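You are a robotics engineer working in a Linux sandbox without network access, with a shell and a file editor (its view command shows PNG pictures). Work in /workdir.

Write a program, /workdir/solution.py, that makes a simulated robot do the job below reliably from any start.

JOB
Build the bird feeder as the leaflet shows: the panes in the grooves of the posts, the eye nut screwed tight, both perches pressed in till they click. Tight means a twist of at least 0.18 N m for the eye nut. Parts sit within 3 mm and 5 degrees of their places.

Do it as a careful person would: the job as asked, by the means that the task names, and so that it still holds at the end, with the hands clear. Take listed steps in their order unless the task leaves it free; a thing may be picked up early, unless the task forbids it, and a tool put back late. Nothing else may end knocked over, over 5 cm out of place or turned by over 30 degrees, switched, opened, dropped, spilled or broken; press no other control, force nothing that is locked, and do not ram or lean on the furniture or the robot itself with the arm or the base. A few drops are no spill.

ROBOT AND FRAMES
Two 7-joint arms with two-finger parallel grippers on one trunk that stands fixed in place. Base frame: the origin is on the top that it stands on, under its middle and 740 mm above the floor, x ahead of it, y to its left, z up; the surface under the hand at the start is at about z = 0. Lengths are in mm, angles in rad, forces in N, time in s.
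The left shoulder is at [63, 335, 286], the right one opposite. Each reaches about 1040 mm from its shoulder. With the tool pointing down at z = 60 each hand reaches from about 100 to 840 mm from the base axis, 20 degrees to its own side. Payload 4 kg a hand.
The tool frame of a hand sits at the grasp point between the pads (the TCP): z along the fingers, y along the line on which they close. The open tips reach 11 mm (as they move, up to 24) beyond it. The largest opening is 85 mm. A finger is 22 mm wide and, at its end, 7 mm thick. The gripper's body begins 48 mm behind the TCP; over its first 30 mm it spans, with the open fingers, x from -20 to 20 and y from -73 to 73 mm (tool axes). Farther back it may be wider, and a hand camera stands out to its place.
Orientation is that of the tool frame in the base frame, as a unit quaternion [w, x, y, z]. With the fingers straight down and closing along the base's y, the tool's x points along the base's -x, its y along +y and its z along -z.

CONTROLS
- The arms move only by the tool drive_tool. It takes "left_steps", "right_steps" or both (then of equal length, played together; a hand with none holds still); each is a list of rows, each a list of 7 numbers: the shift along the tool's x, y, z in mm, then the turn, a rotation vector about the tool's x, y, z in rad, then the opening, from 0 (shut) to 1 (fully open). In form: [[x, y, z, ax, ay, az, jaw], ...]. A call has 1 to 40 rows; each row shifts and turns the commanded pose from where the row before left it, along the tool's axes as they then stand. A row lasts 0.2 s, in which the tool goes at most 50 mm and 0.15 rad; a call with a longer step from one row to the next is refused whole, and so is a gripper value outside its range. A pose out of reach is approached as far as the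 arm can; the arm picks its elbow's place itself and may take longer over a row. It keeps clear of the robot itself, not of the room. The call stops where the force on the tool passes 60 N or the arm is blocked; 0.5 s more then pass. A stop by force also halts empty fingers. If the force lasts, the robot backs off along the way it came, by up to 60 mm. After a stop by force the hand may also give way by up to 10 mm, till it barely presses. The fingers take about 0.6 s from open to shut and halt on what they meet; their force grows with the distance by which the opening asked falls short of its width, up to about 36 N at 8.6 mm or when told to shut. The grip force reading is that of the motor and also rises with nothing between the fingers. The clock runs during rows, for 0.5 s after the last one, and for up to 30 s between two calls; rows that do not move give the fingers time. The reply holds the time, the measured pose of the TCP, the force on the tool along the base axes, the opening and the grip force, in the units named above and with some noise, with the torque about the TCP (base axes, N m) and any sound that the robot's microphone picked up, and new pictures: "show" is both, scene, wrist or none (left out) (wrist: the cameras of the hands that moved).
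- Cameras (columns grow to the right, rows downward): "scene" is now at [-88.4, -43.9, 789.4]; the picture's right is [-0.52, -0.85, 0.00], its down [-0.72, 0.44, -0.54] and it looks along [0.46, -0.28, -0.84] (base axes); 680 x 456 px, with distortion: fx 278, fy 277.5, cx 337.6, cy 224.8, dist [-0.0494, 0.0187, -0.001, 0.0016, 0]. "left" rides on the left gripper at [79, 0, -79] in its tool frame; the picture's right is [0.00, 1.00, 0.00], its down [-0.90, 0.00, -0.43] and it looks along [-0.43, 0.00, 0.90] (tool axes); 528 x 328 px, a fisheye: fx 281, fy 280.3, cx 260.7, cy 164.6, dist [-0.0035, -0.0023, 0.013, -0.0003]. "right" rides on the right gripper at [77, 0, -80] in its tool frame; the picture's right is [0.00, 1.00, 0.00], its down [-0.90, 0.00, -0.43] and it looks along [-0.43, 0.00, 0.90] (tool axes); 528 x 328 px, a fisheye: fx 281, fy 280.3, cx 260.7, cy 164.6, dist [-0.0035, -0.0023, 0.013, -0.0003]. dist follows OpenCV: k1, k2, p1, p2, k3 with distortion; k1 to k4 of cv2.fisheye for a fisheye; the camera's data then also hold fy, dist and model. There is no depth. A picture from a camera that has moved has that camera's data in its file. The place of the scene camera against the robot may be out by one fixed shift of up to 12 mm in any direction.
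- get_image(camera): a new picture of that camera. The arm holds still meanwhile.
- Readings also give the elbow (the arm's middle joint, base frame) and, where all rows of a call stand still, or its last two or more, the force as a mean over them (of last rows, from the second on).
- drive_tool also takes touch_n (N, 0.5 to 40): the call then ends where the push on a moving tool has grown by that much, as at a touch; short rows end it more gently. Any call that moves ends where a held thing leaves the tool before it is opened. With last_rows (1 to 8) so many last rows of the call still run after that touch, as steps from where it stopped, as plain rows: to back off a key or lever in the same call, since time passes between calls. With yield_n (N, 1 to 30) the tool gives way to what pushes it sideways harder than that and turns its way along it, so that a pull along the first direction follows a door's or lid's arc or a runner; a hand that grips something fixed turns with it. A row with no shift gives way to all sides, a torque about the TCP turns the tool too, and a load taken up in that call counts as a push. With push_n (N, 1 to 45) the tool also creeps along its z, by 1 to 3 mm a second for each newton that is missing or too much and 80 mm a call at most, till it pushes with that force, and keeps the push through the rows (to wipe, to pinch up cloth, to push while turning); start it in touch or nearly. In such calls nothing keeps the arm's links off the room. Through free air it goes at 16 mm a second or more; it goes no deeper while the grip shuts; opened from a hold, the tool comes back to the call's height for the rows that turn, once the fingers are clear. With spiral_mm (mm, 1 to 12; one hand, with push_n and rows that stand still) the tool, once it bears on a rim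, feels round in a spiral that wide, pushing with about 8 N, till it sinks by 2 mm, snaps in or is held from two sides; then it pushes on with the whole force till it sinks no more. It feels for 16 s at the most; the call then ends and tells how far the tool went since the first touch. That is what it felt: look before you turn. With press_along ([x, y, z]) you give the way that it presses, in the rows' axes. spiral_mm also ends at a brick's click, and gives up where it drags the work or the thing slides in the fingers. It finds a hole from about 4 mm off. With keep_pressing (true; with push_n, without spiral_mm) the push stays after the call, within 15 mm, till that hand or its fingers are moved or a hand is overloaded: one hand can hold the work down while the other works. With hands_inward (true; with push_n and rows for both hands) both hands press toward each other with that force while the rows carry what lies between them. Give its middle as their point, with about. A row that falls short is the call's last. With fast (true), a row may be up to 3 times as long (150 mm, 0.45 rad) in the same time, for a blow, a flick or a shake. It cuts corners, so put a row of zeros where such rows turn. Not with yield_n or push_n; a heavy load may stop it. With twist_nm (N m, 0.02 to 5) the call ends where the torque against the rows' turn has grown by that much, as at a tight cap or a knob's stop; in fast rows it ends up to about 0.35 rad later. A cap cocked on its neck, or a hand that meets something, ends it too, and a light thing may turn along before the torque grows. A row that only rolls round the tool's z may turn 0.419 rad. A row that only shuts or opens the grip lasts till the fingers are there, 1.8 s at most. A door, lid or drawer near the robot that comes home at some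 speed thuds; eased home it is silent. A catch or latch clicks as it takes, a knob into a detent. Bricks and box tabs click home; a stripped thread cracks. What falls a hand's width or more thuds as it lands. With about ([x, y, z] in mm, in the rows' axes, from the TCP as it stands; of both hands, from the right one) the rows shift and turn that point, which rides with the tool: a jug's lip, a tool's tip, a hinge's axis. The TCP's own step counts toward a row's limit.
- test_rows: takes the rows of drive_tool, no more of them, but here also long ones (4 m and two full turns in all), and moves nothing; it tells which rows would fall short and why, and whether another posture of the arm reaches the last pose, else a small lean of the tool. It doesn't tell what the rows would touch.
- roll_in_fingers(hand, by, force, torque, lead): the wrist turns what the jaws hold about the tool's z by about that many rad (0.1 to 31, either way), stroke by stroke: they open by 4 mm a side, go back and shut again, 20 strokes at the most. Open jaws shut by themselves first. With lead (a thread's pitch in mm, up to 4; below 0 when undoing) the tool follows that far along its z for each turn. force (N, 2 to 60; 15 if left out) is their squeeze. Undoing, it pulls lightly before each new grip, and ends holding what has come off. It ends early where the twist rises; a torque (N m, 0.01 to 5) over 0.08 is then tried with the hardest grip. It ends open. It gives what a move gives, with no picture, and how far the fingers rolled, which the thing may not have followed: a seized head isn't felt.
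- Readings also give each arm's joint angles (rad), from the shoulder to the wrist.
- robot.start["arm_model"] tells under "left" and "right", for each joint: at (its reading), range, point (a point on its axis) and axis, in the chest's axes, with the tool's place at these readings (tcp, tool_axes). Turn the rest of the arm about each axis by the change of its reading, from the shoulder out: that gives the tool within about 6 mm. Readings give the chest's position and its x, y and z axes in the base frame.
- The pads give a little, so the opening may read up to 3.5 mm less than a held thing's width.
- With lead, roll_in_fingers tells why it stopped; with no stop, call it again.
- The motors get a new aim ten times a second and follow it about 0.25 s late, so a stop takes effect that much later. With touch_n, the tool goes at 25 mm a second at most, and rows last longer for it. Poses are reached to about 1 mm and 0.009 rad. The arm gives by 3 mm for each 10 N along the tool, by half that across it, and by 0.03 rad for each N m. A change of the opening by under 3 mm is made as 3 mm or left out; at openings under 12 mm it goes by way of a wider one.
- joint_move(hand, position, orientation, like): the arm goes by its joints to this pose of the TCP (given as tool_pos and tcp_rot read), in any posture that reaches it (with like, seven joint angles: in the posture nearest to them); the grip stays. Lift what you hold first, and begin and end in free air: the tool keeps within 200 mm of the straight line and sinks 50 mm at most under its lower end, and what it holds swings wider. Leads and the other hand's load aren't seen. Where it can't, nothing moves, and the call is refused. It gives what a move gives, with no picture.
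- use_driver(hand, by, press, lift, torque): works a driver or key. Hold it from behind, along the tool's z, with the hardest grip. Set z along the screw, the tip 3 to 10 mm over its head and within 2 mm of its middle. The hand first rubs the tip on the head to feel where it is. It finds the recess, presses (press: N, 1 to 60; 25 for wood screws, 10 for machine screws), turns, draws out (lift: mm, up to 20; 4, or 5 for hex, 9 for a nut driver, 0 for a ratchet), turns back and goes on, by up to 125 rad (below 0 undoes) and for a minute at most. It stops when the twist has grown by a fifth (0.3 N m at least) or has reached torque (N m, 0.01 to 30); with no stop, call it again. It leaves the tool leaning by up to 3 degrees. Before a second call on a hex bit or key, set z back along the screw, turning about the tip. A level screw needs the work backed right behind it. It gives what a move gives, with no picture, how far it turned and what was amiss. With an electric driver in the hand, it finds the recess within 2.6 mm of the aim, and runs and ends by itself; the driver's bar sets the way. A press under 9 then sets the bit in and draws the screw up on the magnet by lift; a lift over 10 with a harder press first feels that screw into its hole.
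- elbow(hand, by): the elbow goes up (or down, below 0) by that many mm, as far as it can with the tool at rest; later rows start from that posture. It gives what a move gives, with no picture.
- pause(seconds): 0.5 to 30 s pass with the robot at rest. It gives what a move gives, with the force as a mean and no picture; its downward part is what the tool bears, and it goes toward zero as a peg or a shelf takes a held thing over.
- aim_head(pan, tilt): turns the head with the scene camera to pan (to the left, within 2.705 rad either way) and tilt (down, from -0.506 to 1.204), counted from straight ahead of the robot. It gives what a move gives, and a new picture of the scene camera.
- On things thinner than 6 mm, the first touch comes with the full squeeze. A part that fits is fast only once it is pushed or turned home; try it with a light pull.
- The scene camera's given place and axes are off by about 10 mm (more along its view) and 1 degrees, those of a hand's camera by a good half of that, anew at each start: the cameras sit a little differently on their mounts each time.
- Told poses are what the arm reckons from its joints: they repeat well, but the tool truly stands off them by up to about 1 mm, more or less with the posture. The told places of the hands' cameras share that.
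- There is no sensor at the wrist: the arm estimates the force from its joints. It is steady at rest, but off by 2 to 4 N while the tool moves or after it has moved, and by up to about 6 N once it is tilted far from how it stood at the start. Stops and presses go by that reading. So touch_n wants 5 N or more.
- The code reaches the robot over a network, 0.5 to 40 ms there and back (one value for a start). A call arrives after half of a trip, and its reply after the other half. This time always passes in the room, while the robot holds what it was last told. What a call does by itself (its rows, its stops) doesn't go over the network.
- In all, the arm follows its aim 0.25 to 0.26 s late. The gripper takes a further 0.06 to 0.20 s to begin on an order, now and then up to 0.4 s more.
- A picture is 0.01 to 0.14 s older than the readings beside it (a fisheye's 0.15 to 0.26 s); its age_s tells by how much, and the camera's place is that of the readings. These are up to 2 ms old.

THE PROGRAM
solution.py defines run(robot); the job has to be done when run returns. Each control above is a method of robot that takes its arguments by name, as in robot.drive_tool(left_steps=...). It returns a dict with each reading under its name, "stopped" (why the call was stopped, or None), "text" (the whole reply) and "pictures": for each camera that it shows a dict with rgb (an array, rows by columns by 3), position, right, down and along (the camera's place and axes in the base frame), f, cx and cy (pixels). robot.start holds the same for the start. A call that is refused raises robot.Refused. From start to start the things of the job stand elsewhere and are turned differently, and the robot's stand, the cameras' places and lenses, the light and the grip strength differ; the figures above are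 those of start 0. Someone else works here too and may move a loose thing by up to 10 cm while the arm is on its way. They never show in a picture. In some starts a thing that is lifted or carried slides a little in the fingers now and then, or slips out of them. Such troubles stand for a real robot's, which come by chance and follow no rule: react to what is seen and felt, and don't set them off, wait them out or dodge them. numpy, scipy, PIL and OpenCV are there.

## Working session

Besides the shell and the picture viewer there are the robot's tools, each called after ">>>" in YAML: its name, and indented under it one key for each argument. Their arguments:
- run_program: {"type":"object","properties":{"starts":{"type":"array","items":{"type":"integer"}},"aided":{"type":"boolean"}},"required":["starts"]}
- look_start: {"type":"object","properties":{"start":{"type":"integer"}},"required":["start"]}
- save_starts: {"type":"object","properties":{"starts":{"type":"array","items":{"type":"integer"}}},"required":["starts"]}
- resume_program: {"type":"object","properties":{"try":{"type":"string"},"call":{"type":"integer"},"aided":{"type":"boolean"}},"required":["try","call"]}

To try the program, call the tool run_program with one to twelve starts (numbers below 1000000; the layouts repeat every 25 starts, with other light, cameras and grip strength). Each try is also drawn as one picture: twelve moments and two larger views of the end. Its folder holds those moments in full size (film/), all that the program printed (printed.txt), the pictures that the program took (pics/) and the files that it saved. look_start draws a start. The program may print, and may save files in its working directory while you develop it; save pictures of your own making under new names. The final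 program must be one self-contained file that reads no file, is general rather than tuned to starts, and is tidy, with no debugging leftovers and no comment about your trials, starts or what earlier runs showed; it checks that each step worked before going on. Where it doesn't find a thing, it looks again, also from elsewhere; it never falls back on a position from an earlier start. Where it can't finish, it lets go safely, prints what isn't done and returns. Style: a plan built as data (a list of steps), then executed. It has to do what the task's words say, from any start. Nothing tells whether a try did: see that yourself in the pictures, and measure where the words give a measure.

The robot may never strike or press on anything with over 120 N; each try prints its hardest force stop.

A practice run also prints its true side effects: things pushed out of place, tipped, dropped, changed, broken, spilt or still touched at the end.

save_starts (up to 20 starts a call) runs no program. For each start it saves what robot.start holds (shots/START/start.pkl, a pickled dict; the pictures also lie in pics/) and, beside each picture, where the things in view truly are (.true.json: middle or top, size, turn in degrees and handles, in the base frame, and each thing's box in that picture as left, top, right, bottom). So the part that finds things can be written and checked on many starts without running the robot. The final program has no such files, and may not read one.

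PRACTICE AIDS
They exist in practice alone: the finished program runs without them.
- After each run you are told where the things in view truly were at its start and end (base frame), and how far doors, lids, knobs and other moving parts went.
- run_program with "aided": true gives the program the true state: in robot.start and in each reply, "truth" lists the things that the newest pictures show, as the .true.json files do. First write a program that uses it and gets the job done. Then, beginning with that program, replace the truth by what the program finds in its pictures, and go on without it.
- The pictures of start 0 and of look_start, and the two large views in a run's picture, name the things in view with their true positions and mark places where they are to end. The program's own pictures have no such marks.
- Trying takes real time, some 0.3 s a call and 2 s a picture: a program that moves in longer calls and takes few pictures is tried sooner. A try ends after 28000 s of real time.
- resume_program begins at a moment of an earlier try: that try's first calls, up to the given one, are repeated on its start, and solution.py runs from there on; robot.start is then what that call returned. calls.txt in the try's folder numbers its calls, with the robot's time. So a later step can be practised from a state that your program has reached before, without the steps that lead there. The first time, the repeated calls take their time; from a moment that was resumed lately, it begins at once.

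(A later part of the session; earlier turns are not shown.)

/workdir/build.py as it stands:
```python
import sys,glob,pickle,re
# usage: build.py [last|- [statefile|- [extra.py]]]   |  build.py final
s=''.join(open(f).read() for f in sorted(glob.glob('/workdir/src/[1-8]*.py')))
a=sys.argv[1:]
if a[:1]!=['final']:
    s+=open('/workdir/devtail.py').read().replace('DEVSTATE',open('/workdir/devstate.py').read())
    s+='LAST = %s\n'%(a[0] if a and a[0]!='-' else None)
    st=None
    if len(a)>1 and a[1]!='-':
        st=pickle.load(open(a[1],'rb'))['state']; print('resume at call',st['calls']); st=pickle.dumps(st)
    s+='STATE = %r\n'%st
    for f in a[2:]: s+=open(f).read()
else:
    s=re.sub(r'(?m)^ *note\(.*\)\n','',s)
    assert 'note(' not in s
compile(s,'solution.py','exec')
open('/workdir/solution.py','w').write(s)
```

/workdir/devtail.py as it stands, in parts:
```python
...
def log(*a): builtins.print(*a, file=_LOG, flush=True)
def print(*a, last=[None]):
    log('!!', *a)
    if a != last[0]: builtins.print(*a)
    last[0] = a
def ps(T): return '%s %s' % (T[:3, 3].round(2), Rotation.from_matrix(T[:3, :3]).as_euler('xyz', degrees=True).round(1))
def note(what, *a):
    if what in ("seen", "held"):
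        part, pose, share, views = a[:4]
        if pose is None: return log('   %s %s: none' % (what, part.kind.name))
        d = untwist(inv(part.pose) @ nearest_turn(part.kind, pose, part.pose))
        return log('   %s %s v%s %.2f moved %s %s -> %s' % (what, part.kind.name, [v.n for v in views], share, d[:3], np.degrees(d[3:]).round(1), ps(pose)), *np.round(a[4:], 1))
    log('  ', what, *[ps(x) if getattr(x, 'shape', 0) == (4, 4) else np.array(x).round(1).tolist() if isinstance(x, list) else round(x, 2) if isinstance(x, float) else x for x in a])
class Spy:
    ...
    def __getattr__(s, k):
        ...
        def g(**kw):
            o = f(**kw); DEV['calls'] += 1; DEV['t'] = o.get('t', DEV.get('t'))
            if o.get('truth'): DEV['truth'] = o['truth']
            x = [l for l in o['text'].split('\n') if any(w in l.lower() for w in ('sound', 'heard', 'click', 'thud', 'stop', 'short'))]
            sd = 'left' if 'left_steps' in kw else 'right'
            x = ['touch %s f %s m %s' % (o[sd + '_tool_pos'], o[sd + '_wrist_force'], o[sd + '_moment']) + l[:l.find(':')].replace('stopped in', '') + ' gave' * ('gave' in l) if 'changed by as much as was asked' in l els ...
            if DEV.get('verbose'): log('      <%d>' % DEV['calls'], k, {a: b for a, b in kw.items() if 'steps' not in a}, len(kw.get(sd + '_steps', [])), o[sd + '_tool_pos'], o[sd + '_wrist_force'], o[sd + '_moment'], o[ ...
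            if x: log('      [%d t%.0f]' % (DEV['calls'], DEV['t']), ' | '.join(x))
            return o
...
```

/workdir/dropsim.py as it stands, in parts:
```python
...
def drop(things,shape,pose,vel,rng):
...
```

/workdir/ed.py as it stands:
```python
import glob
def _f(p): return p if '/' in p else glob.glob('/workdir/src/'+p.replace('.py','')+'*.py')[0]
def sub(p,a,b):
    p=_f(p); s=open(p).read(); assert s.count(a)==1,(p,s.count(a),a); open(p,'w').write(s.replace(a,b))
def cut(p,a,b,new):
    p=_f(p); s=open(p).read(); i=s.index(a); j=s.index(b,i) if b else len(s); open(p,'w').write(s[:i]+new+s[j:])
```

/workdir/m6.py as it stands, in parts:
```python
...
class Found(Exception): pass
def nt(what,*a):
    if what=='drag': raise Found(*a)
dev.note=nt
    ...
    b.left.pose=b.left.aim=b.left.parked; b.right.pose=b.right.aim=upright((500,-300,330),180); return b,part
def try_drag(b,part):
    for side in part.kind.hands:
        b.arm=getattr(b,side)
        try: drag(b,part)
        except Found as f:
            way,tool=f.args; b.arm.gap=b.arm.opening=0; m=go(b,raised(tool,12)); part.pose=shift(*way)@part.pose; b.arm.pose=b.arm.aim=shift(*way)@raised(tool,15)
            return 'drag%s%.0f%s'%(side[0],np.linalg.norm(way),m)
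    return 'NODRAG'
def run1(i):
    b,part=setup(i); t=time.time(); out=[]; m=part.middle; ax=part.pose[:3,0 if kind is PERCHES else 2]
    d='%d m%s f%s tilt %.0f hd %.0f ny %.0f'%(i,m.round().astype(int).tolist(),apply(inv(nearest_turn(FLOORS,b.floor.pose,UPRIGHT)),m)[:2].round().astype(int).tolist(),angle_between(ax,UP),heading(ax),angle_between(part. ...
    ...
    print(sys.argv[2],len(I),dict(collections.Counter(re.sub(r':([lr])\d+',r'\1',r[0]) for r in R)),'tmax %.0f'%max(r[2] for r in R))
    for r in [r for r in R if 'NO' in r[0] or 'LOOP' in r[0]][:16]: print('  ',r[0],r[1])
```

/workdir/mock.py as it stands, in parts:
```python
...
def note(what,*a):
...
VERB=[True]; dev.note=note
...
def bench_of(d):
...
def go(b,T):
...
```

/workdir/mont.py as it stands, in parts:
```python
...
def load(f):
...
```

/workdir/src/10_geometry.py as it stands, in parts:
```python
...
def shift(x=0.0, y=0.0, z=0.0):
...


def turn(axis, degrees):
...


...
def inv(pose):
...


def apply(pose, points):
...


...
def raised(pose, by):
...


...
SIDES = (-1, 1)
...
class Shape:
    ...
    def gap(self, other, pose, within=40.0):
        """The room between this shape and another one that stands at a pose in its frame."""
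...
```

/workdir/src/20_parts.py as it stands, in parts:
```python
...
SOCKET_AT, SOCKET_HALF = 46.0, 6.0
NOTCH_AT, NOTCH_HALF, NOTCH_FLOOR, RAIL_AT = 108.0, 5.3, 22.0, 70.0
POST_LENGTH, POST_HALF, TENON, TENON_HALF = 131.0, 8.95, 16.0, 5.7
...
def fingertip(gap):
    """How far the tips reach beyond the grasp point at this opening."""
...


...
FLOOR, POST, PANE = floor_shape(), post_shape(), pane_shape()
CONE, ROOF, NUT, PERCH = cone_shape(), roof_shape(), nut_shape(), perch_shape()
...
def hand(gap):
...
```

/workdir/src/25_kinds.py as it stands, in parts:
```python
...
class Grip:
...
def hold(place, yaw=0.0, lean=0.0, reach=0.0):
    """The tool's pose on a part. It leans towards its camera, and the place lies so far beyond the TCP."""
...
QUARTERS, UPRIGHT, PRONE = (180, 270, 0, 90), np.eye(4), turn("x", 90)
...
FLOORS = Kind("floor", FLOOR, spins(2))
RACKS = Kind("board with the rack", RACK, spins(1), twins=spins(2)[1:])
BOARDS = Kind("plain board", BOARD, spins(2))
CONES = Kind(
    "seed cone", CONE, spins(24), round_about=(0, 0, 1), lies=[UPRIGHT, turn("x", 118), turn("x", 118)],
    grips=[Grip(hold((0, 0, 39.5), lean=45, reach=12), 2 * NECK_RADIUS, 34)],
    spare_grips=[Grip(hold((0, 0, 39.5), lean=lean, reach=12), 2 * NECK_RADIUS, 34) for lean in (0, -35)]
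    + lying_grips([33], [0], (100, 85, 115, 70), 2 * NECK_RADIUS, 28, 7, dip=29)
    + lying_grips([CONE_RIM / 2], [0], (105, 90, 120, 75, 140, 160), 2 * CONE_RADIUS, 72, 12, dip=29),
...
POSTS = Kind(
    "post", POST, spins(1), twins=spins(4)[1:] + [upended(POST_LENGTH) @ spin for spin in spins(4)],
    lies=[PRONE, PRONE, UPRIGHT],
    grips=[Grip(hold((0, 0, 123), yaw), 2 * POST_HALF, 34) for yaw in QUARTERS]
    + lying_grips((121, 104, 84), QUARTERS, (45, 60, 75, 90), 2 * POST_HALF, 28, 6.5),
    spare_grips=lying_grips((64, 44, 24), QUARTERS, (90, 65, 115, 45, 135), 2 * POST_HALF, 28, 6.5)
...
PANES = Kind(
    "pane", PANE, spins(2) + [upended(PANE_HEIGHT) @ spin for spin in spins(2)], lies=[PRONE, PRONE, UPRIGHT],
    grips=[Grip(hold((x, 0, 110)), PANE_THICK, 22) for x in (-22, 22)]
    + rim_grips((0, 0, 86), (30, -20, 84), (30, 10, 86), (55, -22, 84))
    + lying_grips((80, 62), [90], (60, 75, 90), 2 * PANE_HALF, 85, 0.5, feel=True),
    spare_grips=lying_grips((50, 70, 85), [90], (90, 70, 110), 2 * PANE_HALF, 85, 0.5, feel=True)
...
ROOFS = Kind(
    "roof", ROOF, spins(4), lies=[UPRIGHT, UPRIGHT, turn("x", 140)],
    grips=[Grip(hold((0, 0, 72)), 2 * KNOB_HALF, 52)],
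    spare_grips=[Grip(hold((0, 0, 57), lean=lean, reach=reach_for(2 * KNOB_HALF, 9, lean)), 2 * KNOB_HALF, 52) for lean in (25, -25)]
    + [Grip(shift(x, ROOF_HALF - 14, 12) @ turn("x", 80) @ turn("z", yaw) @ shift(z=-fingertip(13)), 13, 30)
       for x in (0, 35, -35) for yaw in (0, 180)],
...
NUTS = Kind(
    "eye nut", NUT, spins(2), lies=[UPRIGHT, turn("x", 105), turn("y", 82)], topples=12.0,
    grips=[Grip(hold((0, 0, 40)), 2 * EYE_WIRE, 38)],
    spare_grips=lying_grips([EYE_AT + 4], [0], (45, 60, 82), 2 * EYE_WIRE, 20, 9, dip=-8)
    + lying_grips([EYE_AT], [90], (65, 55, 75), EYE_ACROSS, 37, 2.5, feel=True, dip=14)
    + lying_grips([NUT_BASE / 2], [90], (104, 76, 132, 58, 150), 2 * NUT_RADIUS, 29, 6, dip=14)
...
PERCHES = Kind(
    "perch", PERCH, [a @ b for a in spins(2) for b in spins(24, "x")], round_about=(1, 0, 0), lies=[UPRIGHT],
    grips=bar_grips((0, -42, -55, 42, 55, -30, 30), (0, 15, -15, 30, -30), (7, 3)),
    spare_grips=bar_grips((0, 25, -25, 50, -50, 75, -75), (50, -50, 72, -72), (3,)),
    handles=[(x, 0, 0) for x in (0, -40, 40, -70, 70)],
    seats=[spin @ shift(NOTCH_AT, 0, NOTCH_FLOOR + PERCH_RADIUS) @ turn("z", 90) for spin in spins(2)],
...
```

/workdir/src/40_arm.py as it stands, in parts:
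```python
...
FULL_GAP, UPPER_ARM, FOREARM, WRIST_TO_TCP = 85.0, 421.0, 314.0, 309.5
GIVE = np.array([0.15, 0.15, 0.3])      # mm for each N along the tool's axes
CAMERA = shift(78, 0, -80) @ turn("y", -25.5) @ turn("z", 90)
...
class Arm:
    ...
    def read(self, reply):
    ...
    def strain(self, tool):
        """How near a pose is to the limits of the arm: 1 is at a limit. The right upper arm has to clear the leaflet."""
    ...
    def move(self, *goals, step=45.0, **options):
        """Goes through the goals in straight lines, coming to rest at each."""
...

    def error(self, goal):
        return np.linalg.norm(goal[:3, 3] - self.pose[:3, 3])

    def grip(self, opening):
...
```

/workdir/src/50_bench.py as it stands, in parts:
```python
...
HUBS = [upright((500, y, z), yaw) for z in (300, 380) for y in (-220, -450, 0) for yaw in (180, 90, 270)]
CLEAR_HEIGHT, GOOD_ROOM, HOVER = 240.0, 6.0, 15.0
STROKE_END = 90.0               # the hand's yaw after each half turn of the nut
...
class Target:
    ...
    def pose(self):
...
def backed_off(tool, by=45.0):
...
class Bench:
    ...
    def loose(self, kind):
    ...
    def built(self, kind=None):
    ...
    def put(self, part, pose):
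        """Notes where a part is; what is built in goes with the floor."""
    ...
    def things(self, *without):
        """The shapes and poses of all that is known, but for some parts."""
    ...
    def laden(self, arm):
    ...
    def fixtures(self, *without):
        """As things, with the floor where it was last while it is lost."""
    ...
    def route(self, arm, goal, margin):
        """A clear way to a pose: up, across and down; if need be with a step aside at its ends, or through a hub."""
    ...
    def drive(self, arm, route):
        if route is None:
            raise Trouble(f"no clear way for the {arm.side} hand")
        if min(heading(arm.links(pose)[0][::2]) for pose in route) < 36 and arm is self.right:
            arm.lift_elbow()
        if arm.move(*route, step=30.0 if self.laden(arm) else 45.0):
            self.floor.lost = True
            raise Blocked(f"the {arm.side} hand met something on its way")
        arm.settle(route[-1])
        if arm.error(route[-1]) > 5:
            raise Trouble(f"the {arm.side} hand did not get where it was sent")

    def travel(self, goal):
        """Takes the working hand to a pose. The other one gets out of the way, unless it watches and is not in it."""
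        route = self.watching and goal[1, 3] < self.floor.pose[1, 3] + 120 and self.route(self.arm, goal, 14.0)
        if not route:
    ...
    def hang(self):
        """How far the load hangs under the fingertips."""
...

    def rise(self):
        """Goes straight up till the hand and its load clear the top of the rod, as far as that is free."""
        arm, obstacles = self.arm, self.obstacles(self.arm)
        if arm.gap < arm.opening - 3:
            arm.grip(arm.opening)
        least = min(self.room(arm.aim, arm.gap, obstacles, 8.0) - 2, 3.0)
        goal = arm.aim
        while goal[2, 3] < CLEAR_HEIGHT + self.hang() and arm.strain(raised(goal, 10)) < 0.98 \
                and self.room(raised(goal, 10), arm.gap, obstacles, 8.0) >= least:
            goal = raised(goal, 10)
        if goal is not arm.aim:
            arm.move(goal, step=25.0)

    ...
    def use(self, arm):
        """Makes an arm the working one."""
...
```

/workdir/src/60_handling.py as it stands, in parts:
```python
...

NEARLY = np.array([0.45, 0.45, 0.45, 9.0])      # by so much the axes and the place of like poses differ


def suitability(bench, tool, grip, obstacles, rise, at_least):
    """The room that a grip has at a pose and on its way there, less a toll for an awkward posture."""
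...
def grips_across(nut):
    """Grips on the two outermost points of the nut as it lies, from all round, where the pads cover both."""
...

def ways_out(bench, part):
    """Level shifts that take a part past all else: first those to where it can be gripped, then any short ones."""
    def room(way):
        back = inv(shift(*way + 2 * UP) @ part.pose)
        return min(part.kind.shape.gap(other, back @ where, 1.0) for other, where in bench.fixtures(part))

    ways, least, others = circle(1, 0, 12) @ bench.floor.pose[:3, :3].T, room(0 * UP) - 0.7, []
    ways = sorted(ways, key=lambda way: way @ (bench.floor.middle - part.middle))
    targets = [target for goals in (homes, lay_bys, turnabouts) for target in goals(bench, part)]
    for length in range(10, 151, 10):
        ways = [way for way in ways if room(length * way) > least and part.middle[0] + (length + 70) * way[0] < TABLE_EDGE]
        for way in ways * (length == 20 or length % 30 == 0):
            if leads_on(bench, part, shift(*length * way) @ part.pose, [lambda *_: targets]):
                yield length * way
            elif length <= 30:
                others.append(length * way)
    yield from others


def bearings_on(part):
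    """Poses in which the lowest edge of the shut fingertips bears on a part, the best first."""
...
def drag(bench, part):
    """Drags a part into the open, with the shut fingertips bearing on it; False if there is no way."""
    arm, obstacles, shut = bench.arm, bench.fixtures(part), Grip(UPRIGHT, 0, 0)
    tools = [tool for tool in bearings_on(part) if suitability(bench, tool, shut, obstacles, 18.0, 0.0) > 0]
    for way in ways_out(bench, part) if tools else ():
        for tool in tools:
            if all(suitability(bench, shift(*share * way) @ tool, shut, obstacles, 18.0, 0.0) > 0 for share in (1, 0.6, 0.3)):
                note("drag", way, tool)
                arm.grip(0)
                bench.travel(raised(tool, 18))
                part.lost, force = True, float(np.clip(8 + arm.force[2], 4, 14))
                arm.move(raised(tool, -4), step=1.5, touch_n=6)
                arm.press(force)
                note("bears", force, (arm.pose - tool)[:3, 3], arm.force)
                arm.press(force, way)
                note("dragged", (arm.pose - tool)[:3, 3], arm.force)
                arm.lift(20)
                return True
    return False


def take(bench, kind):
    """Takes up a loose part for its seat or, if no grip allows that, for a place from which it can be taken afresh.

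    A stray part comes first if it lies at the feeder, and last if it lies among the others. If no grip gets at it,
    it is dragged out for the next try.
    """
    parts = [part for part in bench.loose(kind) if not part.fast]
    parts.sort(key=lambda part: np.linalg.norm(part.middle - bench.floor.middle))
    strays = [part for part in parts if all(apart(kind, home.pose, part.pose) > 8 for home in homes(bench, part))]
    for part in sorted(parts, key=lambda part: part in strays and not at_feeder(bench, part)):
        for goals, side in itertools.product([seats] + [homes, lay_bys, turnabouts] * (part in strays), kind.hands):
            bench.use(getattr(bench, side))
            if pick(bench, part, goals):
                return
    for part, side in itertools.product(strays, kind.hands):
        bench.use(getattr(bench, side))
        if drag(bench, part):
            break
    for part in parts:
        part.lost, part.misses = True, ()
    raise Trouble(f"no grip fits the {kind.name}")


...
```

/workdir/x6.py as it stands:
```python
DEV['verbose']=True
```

```bash
cd /workdir && cat > t26.py <<'E'
from mock import *
VERB[0]=False
b=bench_of(lv(sys.argv[1],int(sys.argv[2])).d); kind=NUTS; b.load=None
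p=b.loose(kind)[0]; p.lost=False
print(ps(inv(b.floor.pose)@p.pose), apply(p.pose,NUT.skin)[:,2].min(), ps(inv(b.floor.pose)@b.board.pose))
names={id(k.shape):k.name for k in [FLOORS, CONES, POSTS, PANES, ROOFS, NUTS, PERCHES, RACKS, BOARDS]}
R=[]
for g in grips_across(p):
    t=backed_off(p.pose@g.pose,2.0*g.feel)
    r=[(round(min(hand(o).gap(s,inv(t)@w,6.) for o in (g.opening,g.width)),1),names.get(id(s))) for s,w in b.fixtures(p)]
    r.append((round(apply(t,hand(g.width).skin)[:,2].min(),1),'table'))
    R.append((sorted(r,key=lambda x:x[0])[:3],round(g.width,1),ps(t),round(b.right.strain(t),2),round(b.left.strain(t),2)))
for r in sorted(R,key=lambda r:-r[0][0][0])[:12]: print(str(r).replace('np.float64',''))
E
OMP_NUM_THREADS=1 python3 t26.py 039_start105 101
```

```text
[27.4  86.85 12.92] rpy [-103.     -5.32  -84.04] 1.5029523915297265 [ 11.87 255.18   0.53] rpy [ 0.11 -0.07 -3.94]
([((-1.2), 'floor'), ((2.5), 'table'), ((2.9), 'plain board')], (40.3), '[ 573.32 -100.38   23.39] rpy [-180.  -60.  -80.]', (1.42), (0.93))
([((-3.5), 'floor'), ((-2.3), 'perch'), ((2.9), 'table')], (40.7), '[ 577.09 -103.68   26.73] rpy [180.  45.  80.]', (1.44), (0.43))
([((-3.5), 'floor'), ((2.9), 'table'), (6.0, 'board with the rack')], (40.3), '[ 574.29 -105.91   26.77] rpy [-180.   45.  100.]', (0.86), (0.29))
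([((-3.5), 'floor'), ((2.9), 'table'), (6.0, 'board with the rack')], (40.7), '[ 577.09 -103.68   26.73] rpy [ 180.  -45. -100.]', (1.44), (0.72))
([((-3.5), 'floor'), ((2.9), 'table'), (6.0, 'board with the rack')], (40.3), '[ 574.29 -105.91   26.77] rpy [-180.  -45.  -80.]', (0.86), (0.78))
([((-3.6), 'floor'), ((2.5), 'table'), ((2.9), 'plain board')], (40.5), '[ 570.82 -101.25   23.38] rpy [180. -60. -70.]', (1.06), (0.99))
([((-4.7), 'floor'), ((2.9), 'table'), (6.0, 'board with the rack')], (40.4), '[ 578.85 -103.25   26.76] rpy [ 180.  -45. -110.]', (2.08), (0.71))
([((-4.8), 'floor'), ((-3.8), 'roof'), ((3.3), 'table')], (39.6), '[ 579.35 -106.     28.51] rpy [180.  30.  60.]', (1.14), (0.74))
([((-4.8), 'floor'), ((-3.2), 'roof'), ((3.2), 'table')], (40.7), '[ 576.05 -109.57   28.38] rpy [180.  30.  80.]', (0.81), (0.5))
([((-4.9), 'floor'), ((-3.5), 'perch'), ((2.9), 'table')], (40.4), '[ 578.85 -103.25   26.76] rpy [-180.   45.   70.]', (2.08), (0.6))
([((-4.9), 'floor'), ((2.9), 'table'), (6.0, 'board with the rack')], (40.5), '[ 572.73 -106.49   26.75] rpy [180.  45. 110.]', (0.62), (0.47))
([((-4.9), 'floor'), ((2.9), 'table'), ((5.8), 'plain board')], (40.4), '[ 571.57 -107.88   26.76] rpy [180.  45. 120.]', (0.43), (0.59))
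```

```bash
cd /workdir && OMP_NUM_THREADS=1 python3 - <<'E'
from ed import *
sub('60_handling','''def ways_out(bench, part):''','''def make_room(bench, part):
    """Eases the feeder away from a part that lies beside it, with the shut fingertips; False if there is no way."""
    arm, floor = bench.arm, bench.floor
    x, y, _ = apply(inv(floor.pose), part.middle)
    side = floor.pose @ (turn("z", 90 * np.sign(y)) @ shift(RAIL_OUT) if abs(y) > RAIL_AT else turn("z", 180 * (x < 0)) @ shift(WALL_OUT))
    away, others = shift(*-28 * side[:3, 0]), bench.things(floor, *bench.built())
    if not 0 < apply(inv(side), part.middle)[0] < 35 + 30 * (part.kind is PANES) \\
            or any(FLOOR.gap(shape, inv(away @ floor.pose) @ pose, 0.0) < 0 for shape, pose in others if pose is not part.pose):
        return False
    for along, lean, camera in itertools.product((0, 25, -25, 50, -50, 80, -80), (45, 60, 30), SIDES):
        tool = side @ hold((3, along, 24), 90 + 90 * camera, camera * lean) @ shift(11 * camera, 0, -fingertip(0))
        if min(suitability(bench, tool, SHUT, bench.things(), 0.0, 0.0), suitability(bench, away @ tool, SHUT, others, 0.0, 0.0)) > 0:
            note("shove", away, tool)
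            arm.grip(0)
            bench.travel(backed_off(tool, 25))
            floor.lost = part.lost = True
            arm.move(tool, away @ tool, step=3.0, touch_n=25)
            note("shoved", (arm.pose - tool)[:3, 3], arm.force)
            arm.move(backed_off(arm.aim), step=10.0)
            return True
    return False


def ways_out(bench, part):''')
sub('60_handling','''    arm, obstacles, shut = bench.arm, bench.fixtures(part), Grip(UPRIGHT, 0, 0)
    tools = [tool for tool in bearings_on(part) if suitability(bench, tool, shut, obstacles, 18.0, 0.0) > 0]''','''    arm, obstacles = bench.arm, bench.fixtures(part)
    tools = [tool for tool in bearings_on(part) if suitability(bench, tool, SHUT, obstacles, 18.0, 0.0) > 0]''')
sub('60_handling','@ tool, shut, obstacles','@ tool, SHUT, obstacles')
sub('60_handling','''    for part, side in itertools.product(strays, kind.hands):
        bench.use(getattr(bench, side))
        if drag(bench, part):
            break''','''    for part, free, arm in itertools.product(strays, (make_room, drag), (bench.right, bench.left)):
        bench.use(arm)
        if free(bench, part):
            break''')
sub('60_handling','''like poses differ
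''','''like poses differ
SHUT = Grip(UPRIGHT, 0, 0)
''')
sub('20_parts','''NOTCH_AT, NOTCH_HALF, NOTCH_FLOOR, RAIL_AT = 108.0, 5.3, 22.0, 70.0''','''NOTCH_AT, NOTCH_HALF, NOTCH_FLOOR, RAIL_AT, RAIL_OUT, WALL_OUT = 108.0, 5.3, 22.0, 70.0, 75.0, 83.0''')
sub('/workdir/m6.py',"if what=='drag': raise Found(*a)","if what in('drag','shove'): raise Found(*a)")
sub('/workdir/m6.py','''def try_drag(b,part):
''','''def try_drag(b,part):
    for side in ('right','left'):
        b.arm=getattr(b,side)
        try: make_room(b,part)
        except Found as f:
            away,tool=f.args; b.arm.gap=b.arm.opening=0; m=go(b,backed_off(tool,25)); b.put(b.floor,shift(*away[:3,3]*.85)@b.floor.pose); b.arm.pose=b.arm.aim=backed_off(away@tool)
            if part.kind is not NUTS:
                import dropsim; part.pose=dropsim.drop(b.things(part),part.kind.shape,raised(part.pose,1),np.zeros(3),np.random.default_rng(0))
            return 'shove%s%s'%(side[0],m)
''')
sub('/workdir/m6.py',"if 'NO' in r[0] or 'LOOP' in r[0]][:16]: print('  ',r[0],r[1])","if 'NO' in r[0] or 'LOOP' in r[0] or 'drag' in r[0]][:16]: print('  ',r[0][:60],r[1])")
E
grep -n -A28 "^def drop" dropsim.py | cut -c1-220;  (time OMP_NUM_THREADS=1 timeout 550 python3 m6.py drops_nut.pkl nut 1) 2>&1 | cut -c1-1500
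```

```text
14:def drop(things,shape,pose,vel,rng):
15-    assets=[];body=[]
16-    def geoms(sh):
17-        if id(sh) not in VC: VC[id(sh)]=verts(sh)
18-        g=''
19-        for v in VC[id(sh)]:
20-            assets.append('<mesh name="m%d" vertex="%s"/>'%(len(assets),' '.join('%.5f'%x for x in v.ravel()/1000))); g+='<geom type="mesh" mesh="m%d"/>'%(len(assets)-1)
21-        return g
22-    def at(P): x,y,z,w=Rotation.from_matrix(P[:3,:3]).as_quat(); return 'pos="%f %f %f" quat="%f %f %f %f"'%(*P[:3,3]/1000,w,x,y,z)
23-    for sh,P in things: body.append('<body %s>%s</body>'%(at(P),geoms(sh)))
24-    body.append('<body %s><freejoint/>%s</body>'%(at(pose),geoms(shape)))
25-    m=mujoco.MjModel.from_xml_string('<mujoco><option timestep="0.001" cone="elliptic"/><default><geom friction="0.55 0.003 0.0003" condim="6" density="650" solref="0.005 1"/></default><asset>%s</asset><worldbody><geo
26-    d=mujoco.MjData(m); d.qvel[:3]=vel/1000; d.qvel[3:]=rng.normal(size=3)*1.5
27-    mujoco.mj_step(m,d,3000)
28-    P=shift(*d.qpos[:3]*1000); P[:3,:3]=Rotation.from_quat(d.qpos[[4,5,6,3]]).as_matrix(); return P
29-def cases(s):
30-    rng=np.random.default_rng(s); b=truth_bench(s); out=[]
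31-    for kind in [CONES]+[POSTS]*4+[PANES]*4+[ROOFS,NUTS,PERCHES,PERCHES]:
32-        b.helper.pose=looking(b.floor.pose[:3,3]+(0,0,120),330,-52,74) if kind.slender else PARKED
33-        parts=sorted(b.loose(kind),key=lambda p:np.linalg.norm(p.middle-b.floor.middle))
34-        part,c=next(((p,c) for p in parts for c in [choose_grip(b,p,True)] if c),(None,None))
35-        if c is None: continue
36-        g,P,tg=c; part.pose=P; b.load,b.grip,b.in_hand,b.target=part,g,inv(g.pose),tg; b.arm.gap=g.width; b.arm.pose=b.arm.aim=raised(P@g.pose,30)
37-        r=b.route(raised(mouth_of(b),HOVER)@g.pose,14.0)
38-        if r:
39-            path=[b.arm.aim]
40-            for goal in r: path+=b.arm.between(path[-1],goal,30.)
41-            for _ in range(3):
42-                i=rng.integers(1,len(path)); L=drop(b.things(part),kind.shape,path[i]@b.in_hand,(path[i]-path[i-1])[:3,3]*5*rng.random(),rng)
nut 96 {'turnr lay_r seatr': 15, 'lay_r seatr': 2, 'homel seatr': 7, 'turnl homer seatr': 2, 'seatr': 9, 'turnr homer seatr': 32, 'homer seatr': 16, 'lay_l homer seatr': 5, 'turnl homel seatr': 2, 'turnr turnr homer seatr': 1, 'turnl lay_r seatr': 1, 'dragr20 turnr homer seatr': 1, 'shover turnr lay_r seatr': 1, 'OFF': 1, 'shover turnr homer seatr': 1} tmax 26
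   dragr20 turn:r101 home:r7 seat:r0 54 m[368, -254, 7] f[-175, -1] tilt 103 hd -86 ny 17

real	5m7.769s
user	10m2.382s
sys	0m0.120s
```

```bash
cd /workdir && python3 build.py 16 runs/039_start105/v101.pkl
```

```text
resume at call 334
```

>>> resume_program:
  try: "039_start105"
  call: 334
  aided: true

```text
start 105: the program ran to its end; ended at 897 s after 68 calls; force stops 0; side effects: bf eye is still touched; picture: runs/043_start105/film.png
truly, at the start (base frame, mm): bird feeder floor middle [533.0, -203.0, 101.0], turned 92.0 degrees; seed cone middle [638.0, -42.0, 28.0], turned 88.0 degrees; grooved post middle [620.0, -599.0, 76.0], turned 89.0 degrees; feeder pane middle [420.0, -435.0, 58.0], turned 89.0 degrees; grooved post middle [621.0, -534.0, 76.0], turned 89.0 degrees; feeder pane middle [418.0, -559.0, 58.0], turned 89.0 degrees; grooved post middle [622.0, -469.0, 76.0], turned 179.0 degrees; feeder pane middle [520.0, -437.0, 58.0], turned 89.0 degrees; grooved post middle [623.0, -404.0, 76.0], turned -1.0 degrees; feeder pane middle [518.0, -561.0, 58.0], turned 89.0 degrees; feeder roof middle [477.0, 93.0, 42.0], turned 88.0 degrees; eye nut middle [503.0, -48.0, 27.0], turned 88.0 degrees; round perch middle [608.0, 94.0, 21.0], turned 88.0 degrees; round perch middle [658.0, 93.0, 21.0], turned 88.0 degrees; leaflet middle [245.0, -226.0, 133.0], turned 91.0 degrees; cream parts board middle [517.0, -499.0, 13.0], turned 89.0 degrees
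truly, at the end (base frame, mm): bird feeder floor middle [534.0, -229.0, 101.0], turned 92.0 degrees; seed cone middle [534.0, -229.0, 38.0], turned 166.0 degrees; grooved post middle [582.0, -273.0, 68.0], turned 92.0 degrees; feeder pane middle [580.0, -227.0, 80.0], turned 93.0 degrees; grooved post middle [490.0, -277.0, 68.0], turned 1.0 degrees; feeder pane middle [537.0, -275.0, 80.0], turned -178.0 degrees; grooved post middle [579.0, -181.0, 68.0], turned -178.0 degrees; feeder pane middle [533.0, -183.0, 80.0], turned -178.0 degrees; grooved post middle [487.0, -185.0, 68.0], turned -88.0 degrees; feeder pane middle [489.0, -230.0, 80.0], turned 92.0 degrees; feeder roof middle [535.0, -229.0, 161.0], turned 2.0 degrees; eye nut middle [541.0, -492.0, 136.0], turned 160.0 degrees; round perch middle [608.0, 94.0, 21.0], turned 88.0 degrees; round perch middle [658.0, 93.0, 21.0], turned 88.0 degrees; cream parts board middle [517.0, -499.0, 13.0], turned 89.0 degrees; scrap tray middle [280.0, 315.0, 23.0], turned 90.0 degrees
start the eye nut on the rod: no grip fits the eye nut
start the eye nut on the rod: the part slipped out of the fingers
start the eye nut on the rod: the right hand did not get where it was sent
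GAVE UP at 15 start the eye nut on the rod
```

```bash
cd /workdir && cut -c1-190 runs/043_start105/log.txt | grep -v "settle" | head -60; tail -22 runs/043_start105/calls.txt | cut -c1-260
```

```text
STEP 15 start the eye nut on the rod after call 334 t 0 cpu 1
   grip 3.0 right -inf
   grip 3.0 left -inf
   grip 3.0 right -inf
   grip 3.0 left -inf
   grip 3.0 right -inf
   grip 3.0 left -inf
   grip 0.0 right -inf
   grip 0.0 left -inf
   grip 0.0 right -inf
   grip 0.0 left -inf
   grip 0.0 right -inf
   grip 0.0 left -inf
   grip 0.0 right -inf
   grip 0.0 left -inf
   grip 0.0 right 2.83 7 [ 567.33 -724.46   28.19] [-180.    40.   101.3] [479.47  70.46  34.52] [-179.9  -65.   -46.8] 0.0
   grip 0.0 right 0.26 10 [ 556.69 -749.65   26.58] [180.  -50.   41.3] [479.85  70.06  38.69] [179.9  55.  133.2] 0.0
   grip 0.0 right -inf
   grip 0.0 left -inf
   grip 0.0 right -1.78 11 [ 574.7  -729.49   29.01] [-180.    30.    61.3] [ 569.43 -715.71   28.52] [-180.   -63.   -88.7] 0.0
   grip 3.0 right -inf
   grip 0.0 right -inf
   grip 0.0 left -inf
   grip 0.0 right 0.62 8 [536.21 315.47  28.19] [180.  -40.   -1.8] [ 569.45 -716.32   32.64] [180.   53.   91.3] 0.0
   grip 0.0 right 1.02 7 [539.13 306.49  28.19] [-180.    40.  -141.8] [479.47  70.46  34.52] [-179.9  -65.   -46.8] 0.0
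   grip 0.0 right -inf
   grip 0.0 left 2.02 9 [536.84 326.81  26.58] [-180.    50.   138.2] [513.15  69.03  38.69] [ 179.9  -55.  -136.7] 0.0
   grip 0.0 right 2.48 7 [547.15 301.5   28.19] [-180.    40.  -101.8] [479.47  70.46  34.52] [-179.9  -65.   -46.8] 0.0
   grip 0.0 right -inf
   grip 0.0 left 2.9 9 [547.51 332.51  26.58] [-180.    50.    98.2] [513.15  69.03  38.69] [ 179.9  -55.  -136.7] 0.0
   grip 3.0 left -inf
   shove [  1.06 -27.98   0.02] [0. 0. 0.] [ 529.92 -100.62   33.57] [179.9 -45.1 -87.7]
   shoved [  1.38 -28.98   0.23] [-2.4  2.   0.7]
!! start the eye nut on the rod: no grip fits the eye nut
   seen floor v[102, 103, 104] 0.89 moved [  0.08 -25.34   0.15] [-0. -0. -0.] -> [ 534.84 -229.06    0.22] [-0.1  0.1  2.1]
   seen floor v[105, 106, 107] 0.88 moved [-0.03  0.19  0.2 ] [0.1 0.  0. ] -> [ 534.8  -228.87    0.42] [0.  0.1 2.1]
   seen eye nut v[105, 106, 107] 0.89 moved [0.88 0.18 0.43] [ 0.1 -0.7 -0.2] -> [ 558.4  -116.74   12.67] [-103.    -5.3  -81.1]
   grip 3.0 right -inf
   grip 3.0 left -inf
   grip 3.0 right -inf
   grip 3.0 left -inf
   grip 3.0 right -inf
   grip 3.0 left -inf
   grip 0.0 right -inf
   grip 0.0 left -inf
   grip 0.0 right -inf
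   grip 0.0 left -inf
   grip 0.0 right -inf
   grip 0.0 left -inf
   grip 0.0 right -inf
   grip 0.0 left -inf
   grip 0.0 right 2.83 7 [ 567.33 -724.46   28.19] [-180.    40.   101.3] [479.47  70.46  34.52] [-179.9  -65.   -46.8] 0.0
   grip 0.0 right 0.26 10 [ 556.69 -749.65   26.58] [180.  -50.   41.3] [479.85  70.06  38.69] [179.9  55.  133.2] 0.0
   grip 0.0 right -inf
   grip 0.0 left -inf
   grip 0.0 right -1.78 11 [ 574.7  -729.49   29.01] [-180.    30.    61.3] [ 569.43 -715.71   28.52] [-180.   -63.   -88.7] 0.0
   grip 3.0 right 0.96 182 [ 575.62 -113.61   26.49] [180.  30. 110.] [ 569.35 -738.51   25.16] [-180.    30.  -156.3] 0.0
   seen eye nut v[108] 0.78 moved [ 0.09 -0.25 -0.69] [-0.1 -4.8 -0.3] -> [ 557.8  -116.89   13.08] [-103.5   -4.5  -76.4]
   gripped 40.6 [-0.16  0.8   1.74]
      [361 t812] stopped in row 8 (right hand): the held thing left the tool; the commanded pose is now the measured one
381 865.7 s drive_tool
382 866.4 s drive_tool
383 868.0 s drive_tool
384 868.8 s drive_tool
385 870.1 s drive_tool
386 876.0 s elbow
387 883.4 s drive_tool
388 884.7 s elbow
389 885.5 s drive_tool
390 886.7 s elbow
391 887.4 s drive_tool
392 888.5 s elbow
393 889.2 s drive_tool
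394 890.3 s elbow
395 891.0 s drive_tool
396 892.1 s elbow
397 892.8 s drive_tool
398 893.8 s elbow
399 894.6 s drive_tool
400 895.6 s elbow
401 896.3 s drive_tool
402 897.0 s drive_tool
```

```bash
cd /workdir && python3 - <<'E'
from ed import *
sub('/workdir/devtail.py','''def note(what, *a):
''','''def note(what, *a):
    if what == "grip" and (a[0] == 0 or len(a) < 4): return
''')
E
cut -c1-230 runs/043_start105/log.txt | grep -v "grip 0.0\|-inf" | tail -n +11
```

```text
   gripped 40.6 [-0.16  0.8   1.74]
      [361 t812] stopped in row 8 (right hand): the held thing left the tool; the commanded pose is now the measured one
!! start the eye nut on the rod: the part slipped out of the fingers
   seen eye nut v[109, 110, 111] 0.00 moved [127.98 -33.93 -53.35] [102.6 -16.4  19.3] -> [ 535.8  -227.87  197.43] [  0.1  -0.  125. ]
   seen eye nut v[109, 110, 111] 0.55 moved [ 21.27 112.78  30.39] [-61.4   7.7 -80.8] -> [ 560.19 -125.26   27.73] [145.6 -45.2  -1.5]
   seen eye nut v[112, 113, 114] 0.79 moved [-14.74  -5.59   7.28] [ 2.6 45.   8.4] -> [ 556.31 -124.66   10.82] [-69.5  74.  -96.1]
   grip 3.0 right -1.46 71 [ 553.07 -116.62   32.03] [158.4 -45.6 -11.5] [ 553.3  -756.91   30.89] [158.4 -45.6  75.7] 0.0
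   seen eye nut v[115] 0.78 moved [-0.6   1.48 -0.21] [1.3 1.  0.1] -> [ 555.45 -126.     10.6 ] [ 67.4 -73.8  87.5]
   gripped 18.7 [ 0.39 -0.8   0.19]
   lifted 0.92 0.86 0.32
   elbow 134.84 3.57 [ 552.3 -118.6   62.1] [158.2 -46.2  -9.8] [ 551.98 -118.24   61.91] [158.3 -46.2  -9.8]
      [387 t883] right hand out of reach, approached as far as the arm can: row 29 (row 29: joint 1 at its end (1 is at the shoulder); short by 12.0 mm and 0.017 rad)
!! start the eye nut on the rod: the right hand did not get where it was sent
   elbow 209.85 172.86 [ 526.6 -503.2  165.9] [-175.1  -25.6   34.1] [ 526.3 -503.5  165.8] [-175.1  -25.6   34.1]
      [389 t886] right hand out of reach, approached as far as the arm can: row 1 (row 1: joint 1 at its end (1 is at the shoulder); short by 28.0 mm and 0.07 rad)
!! start the eye nut on the rod: the right hand did not get where it was sent
   elbow 201.96 179.06 [ 527.4 -503.4  165.3] [-175.1  -25.5   34.6] [ 527.3 -503.5  165. ] [-175.1  -25.6   34.6]
      [391 t887] right hand out of reach, approached as far as the arm can: row 1 (row 1: joint 1 at its end (1 is at the shoulder); short by 28.0 mm and 0.07 rad)
!! start the eye nut on the rod: the right hand did not get where it was sent
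   elbow 173.89 173.82 [ 527.3 -503.5  165.2] [-175.5  -25.7   34.8] [ 527.4 -503.3  165.2] [-175.6  -25.8   34.8]
      [393 t889] right hand out of reach, approached as far as the arm can: row 1 (row 1: joint 1 at its end (1 is at the shoulder); short by 27.0 mm and 0.07 rad)
!! start the eye nut on the rod: the right hand did not get where it was sent
   elbow 189.97 184.89 [ 527.6 -503.5  165. ] [-175.5  -25.8   35.3] [ 527.4 -503.7  164.9] [-175.5  -25.8   35.3]
      [395 t891] right hand out of reach, approached as far as the arm can: row 1 (row 1: joint 1 at its end (1 is at the shoulder); short by 28.0 mm and 0.052 rad)
!! start the eye nut on the rod: the right hand did not get where it was sent
   elbow 185.57 181.48 [ 527.6 -503.8  164. ] [-175.5  -25.8   35.3] [ 527.6 -503.7  163.9] [-175.5  -25.8   35.3]
      [397 t893] right hand out of reach, approached as far as the arm can: row 1 (row 1: joint 1 at its end (1 is at the shoulder); short by 28.0 mm and 0.052 rad)
!! start the eye nut on the rod: the right hand did not get where it was sent
   elbow 187.65 181.62 [ 528.4 -504.1  163.8] [-176.   -26.    35.9] [ 528.3 -504.2  164. ] [-176.   -26.1   35.9]
      [399 t895] right hand out of reach, approached as far as the arm can: row 1 (row 1: joint 1 at its end (1 is at the shoulder); short by 28.0 mm and 0.052 rad)
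!! start the eye nut on the rod: the right hand did not get where it was sent
   elbow 188.33 184.39 [ 528.9 -503.   164. ] [-176.   -26.1   36.6] [ 528.8 -503.2  163.9] [-176.   -26.    36.5]
      [401 t896] right hand out of reach, approached as far as the arm can: row 1 (row 1: joint 1 at its end (1 is at the shoulder); short by 28.0 mm and 0.052 rad)
!! start the eye nut on the rod: the right hand did not get where it was sent
!! GAVE UP at 15 start the eye nut on the rod
```

```bash
cd /workdir && OMP_NUM_THREADS=1 python3 - <<'E'
import pickle
s=pickle.load(open('shots/0/start.pkl','rb'))
for k,v in s['arm_model'].items():
    print(k)
    if isinstance(v,dict):
        for a,b in v.items():
            if isinstance(b,list) and isinstance(b[0],dict):
                for j in b: print('   ',j)
            else: print('  ',a,b)
    else: print(v)
E
head -c 600 runs/043_start105/printed.txt; ls runs/043_start105/pics | tail -3; cat runs/043_start105/pics/$(ls runs/043_start105/pics | grep -v true | grep json | tail -1) | head -c 700; grep -l "joint 1 at" runs/*/log.txt; grep -h -o "joint [0-9] at its end" runs/0[2-4]*/log.txt | sort | uniq -c; grep -c "out of reach" runs/0[3-4]*/log.txt | grep -v ":0"
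```

```text
left
   at [0.52412, 0.72309, -0.2063, 0.85957, 0.13701, 1.56888, 2.46161]
   range [[-3.05433, 3.05433], [-2.19911, 2.19911], [-3.05433, 3.05433], [0.03491, 2.53073], [-3.05433, 3.05433], [-2.04204, 2.04204], [-3.05433, 3.05433]]
   point [[60.0, 330.0, -128.3], [62.7, 334.7, 0.0], [186.4, 270.5, 157.8], [302.9, 195.9, 316.4], [461.1, 60.0, 317.0], [543.3, -6.8, 316.9], [543.4, -6.9, 149.4]]
   axis [[0.0, 0.0, -1.0], [0.5004, 0.8658, 0.0], [0.5729, -0.3311, 0.7498], [0.6228, 0.7705, -0.1356], [0.7776, -0.6287, -0.0011], [0.6287, 0.7776, 0.001], [0.0013, 0.0002, -1.0]]
   slides [False, False, False, False, False, False, False]
   tcp [543.6, -6.8, 7.4]
   tool_axes [[-1.0, -0.0001, -0.0013], [-0.0001, 1.0, 0.0002], [0.0013, 0.0002, -1.0]]
right
   at [-0.10105, 0.28798, 0.60423, 1.51041, -0.16371, 1.39539, -2.42775]
   range [[-3.05433, 3.05433], [-2.19911, 2.19911], [-3.05433, 3.05433], [0.03491, 2.53073], [-3.05433, 3.05433], [-2.04204, 2.04204], [-3.05433, 3.05433]]
   point [[60.0, -330.0, -128.3], [59.5, -335.3, 0.0], [118.3, -347.7, 201.8], [181.7, -348.9, 402.4], [340.6, -478.5, 364.9], [419.5, -546.8, 346.3], [419.4, -546.7, 178.8]]
   axis [[0.0, 0.0, 1.0], [0.1009, 0.9949, 0.0], [-0.2825, 0.0286, -0.9588], [0.625, 0.7638, -0.1614], [-0.7434, 0.6454, 0.1754], [0.6555, 0.7552, -0.0009], [0.0012, 0.0001, 1.0]]
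   slides [False, False, False, False, False, False, False]
   tcp [419.2, -546.7, 36.8]
   tool_axes [[-1.0, 0.0009, 0.0012], [0.0009, 1.0, -0.0001], [-0.0012, -0.0001, -1.0]]
start the eye nut on the rod: no grip fits the eye nut
start the eye nut on the rod: the part slipped out of the fingers
start the eye nut on the rod: the right hand did not get where it was sent
GAVE UP at 15 start the eye nut on the rod
436_right.png
454_right.json
454_right.png
{"position": [559.3, -486.6, 266.3], "right": [0.6254, -0.7777, -0.0627], "down": [-0.7798, -0.6261, -0.0115], "along": [-0.0303, 0.0561, -0.998], "f": 281.0, "cx": 260.7, "cy": 164.6, "fy": 280.3, "dist": [-0.0035, -0.0023, 0.013, -0.0003], "model": "fisheye", "age_s": 0.166}runs/043_start105/log.txt
      8 joint 1 at its end
runs/033_start114/log.txt:1
runs/043_start105/log.txt:8
```

View /workdir/runs/043_start105/film.png

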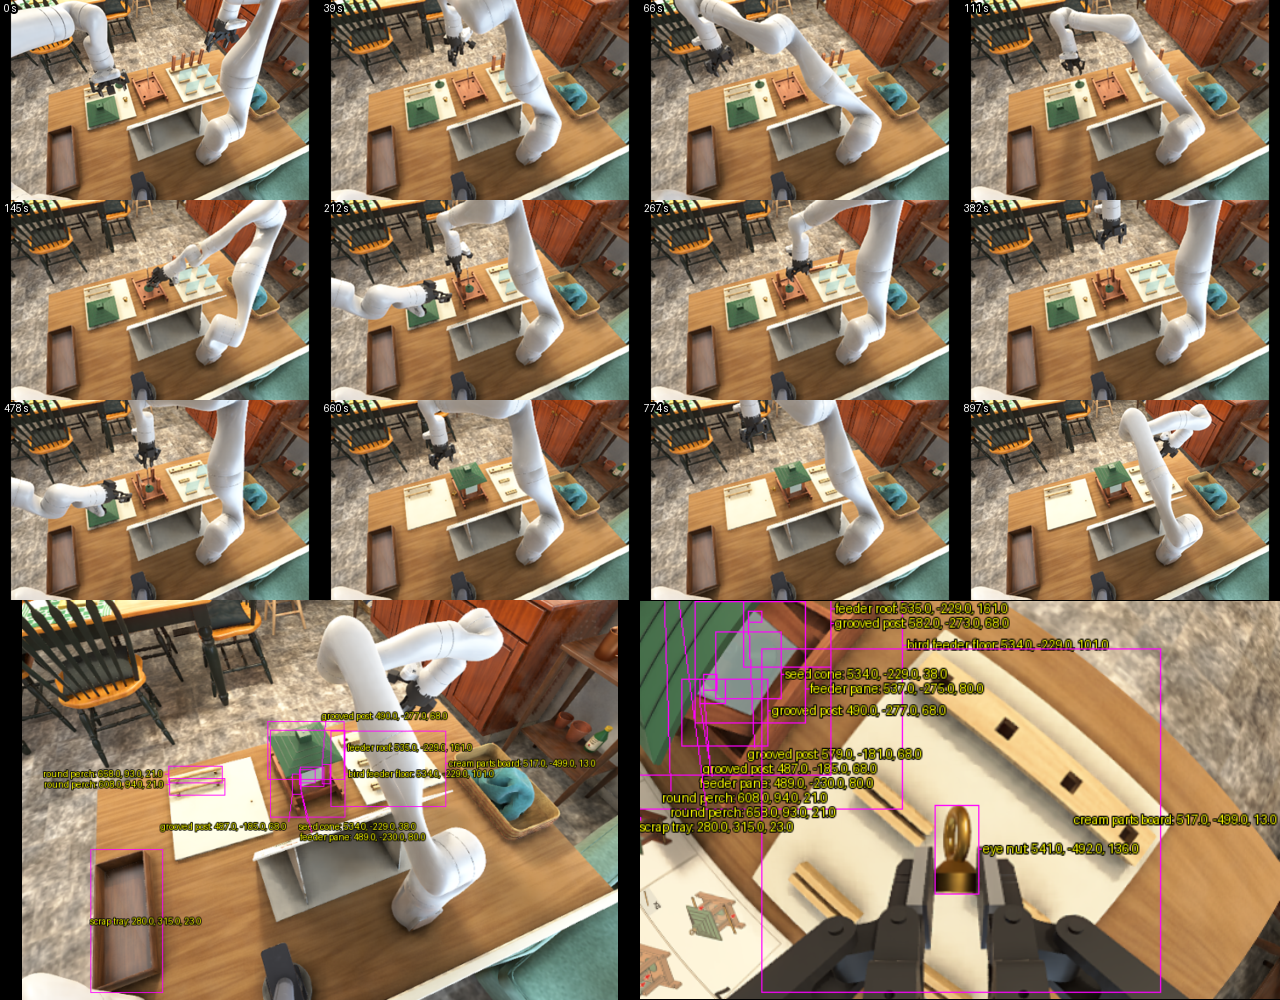

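```bash
cd /workdir && python3 - <<'E'
from ed import *
sub('40_arm','''    def error(self, goal):''','''    def unwind(self):
        """In free air, takes the arm by its joints to its usual posture: where it is or, failing that, where it parks."""
        for goal in (self.pose, raised(self.parked, 40)):
            x, y, z, w = Rotation.from_matrix(goal[:3, :3]).as_quat().tolist()
            try:
                self.read(self.robot.joint_move(hand=self.side, position=goal[:3, 3].tolist(), orientation=[w, x, y, z], like=USUAL_POSTURE))
            except self.robot.Refused as refusal:
                note("refused", str(refusal))
                continue
            note("unwound", self.pose, self.reply[f"{self.side}_joint angles"], self.reply["text"])
            self.aim, self.landings = self.pose, 0
            return

    def error(self, goal):''')
sub('40_arm','''GIVE = np''','''USUAL_POSTURE = [0.0, 0.6, 0.0, 1.2, 0.0, 1.4, 0.0]
GIVE = np''')
sub('50_bench','''        if arm.error(route[-1]) > 5:
''','''        if arm.error(route[-1]) > 5:
            if arm is self.arm:
                self.rise(SWING_HEIGHT)
            if arm.pose[2, 3] > SWING_HEIGHT - 10 + self.hang() * self.laden(arm):
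                arm.unwind()
''')
sub('50_bench','def rise(self):','def rise(self, height=CLEAR_HEIGHT):')
sub('50_bench','while goal[2, 3] < CLEAR_HEIGHT + self.hang()','while goal[2, 3] < height + self.hang()')
sub('50_bench','CLEAR_HEIGHT, GOOD_ROOM, HOVER = 240.0, 6.0, 15.0','CLEAR_HEIGHT, SWING_HEIGHT, GOOD_ROOM, HOVER = 240.0, 310.0, 6.0, 15.0')
sub('/workdir/devtail.py',"            if x: log(","""            J = o.get(sd + '_joint angles')
            if J and (J[1] < 0.0 or J[5] < 0 or max(abs(J[0]), abs(J[2]), abs(J[4])) > 1.9): x.append('ODD %s %s %s' % (sd, np.round(J, 1).tolist(), o[sd + '_tool_pos']))
            if x: log(""")
E
python3 build.py 16 runs/039_start105/v101.pkl x6.py
```

```text
resume at call 334
```

>>> resume_program:
  try: "039_start105"
  call: 334
  aided: true

```text
start 105: the program ran to its end; ended at 941 s after 84 calls; force stops 0; side effects: none; picture: runs/044_start105/film.png
truly, at the start (base frame, mm): bird feeder floor middle [533.0, -203.0, 101.0], turned 92.0 degrees; seed cone middle [638.0, -42.0, 28.0], turned 88.0 degrees; grooved post middle [620.0, -599.0, 76.0], turned 89.0 degrees; feeder pane middle [420.0, -435.0, 58.0], turned 89.0 degrees; grooved post middle [621.0, -534.0, 76.0], turned 89.0 degrees; feeder pane middle [418.0, -559.0, 58.0], turned 89.0 degrees; grooved post middle [622.0, -469.0, 76.0], turned 179.0 degrees; feeder pane middle [520.0, -437.0, 58.0], turned 89.0 degrees; grooved post middle [623.0, -404.0, 76.0], turned -1.0 degrees; feeder pane middle [518.0, -561.0, 58.0], turned 89.0 degrees; feeder roof middle [477.0, 93.0, 42.0], turned 88.0 degrees; eye nut middle [503.0, -48.0, 27.0], turned 88.0 degrees; round perch middle [608.0, 94.0, 21.0], turned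 88.0 degrees; round perch middle [658.0, 93.0, 21.0], turned 88.0 degrees; leaflet middle [245.0, -226.0, 133.0], turned 91.0 degrees; cream parts board middle [517.0, -499.0, 13.0], turned 89.0 degrees
truly, at the end (base frame, mm): bird feeder floor middle [535.0, -229.0, 101.0], turned 92.0 degrees; seed cone middle [536.0, -229.0, 38.0], turned 167.0 degrees; grooved post middle [491.0, -277.0, 68.0], turned 2.0 degrees; grooved post middle [580.0, -181.0, 68.0], turned -178.0 degrees; feeder pane middle [534.0, -183.0, 80.0], turned -178.0 degrees; grooved post middle [487.0, -184.0, 68.0], turned -88.0 degrees; feeder pane middle [489.0, -230.0, 80.0], turned 92.0 degrees; feeder roof middle [535.0, -229.0, 161.0], turned 2.0 degrees; eye nut middle [535.0, -229.0, 220.0], turned -90.0 degrees; round perch middle [608.0, 94.0, 21.0], turned 88.0 degrees; round perch middle [658.0, 93.0, 21.0], turned 88.0 degrees; leaflet middle [245.0, -226.0, 133.0], turned 91.0 degrees; scrap tray middle [280.0, 315.0, 23.0], turned 90.0 degrees; cream parts board middle [536.0, 51.0, 11.0], turned 88.0 degrees; cream parts board middle [517.0, -499.0, 13.0], turned 89.0 degrees
start the eye nut on the rod: no grip fits the eye nut
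END after call 418 cpu 34
```

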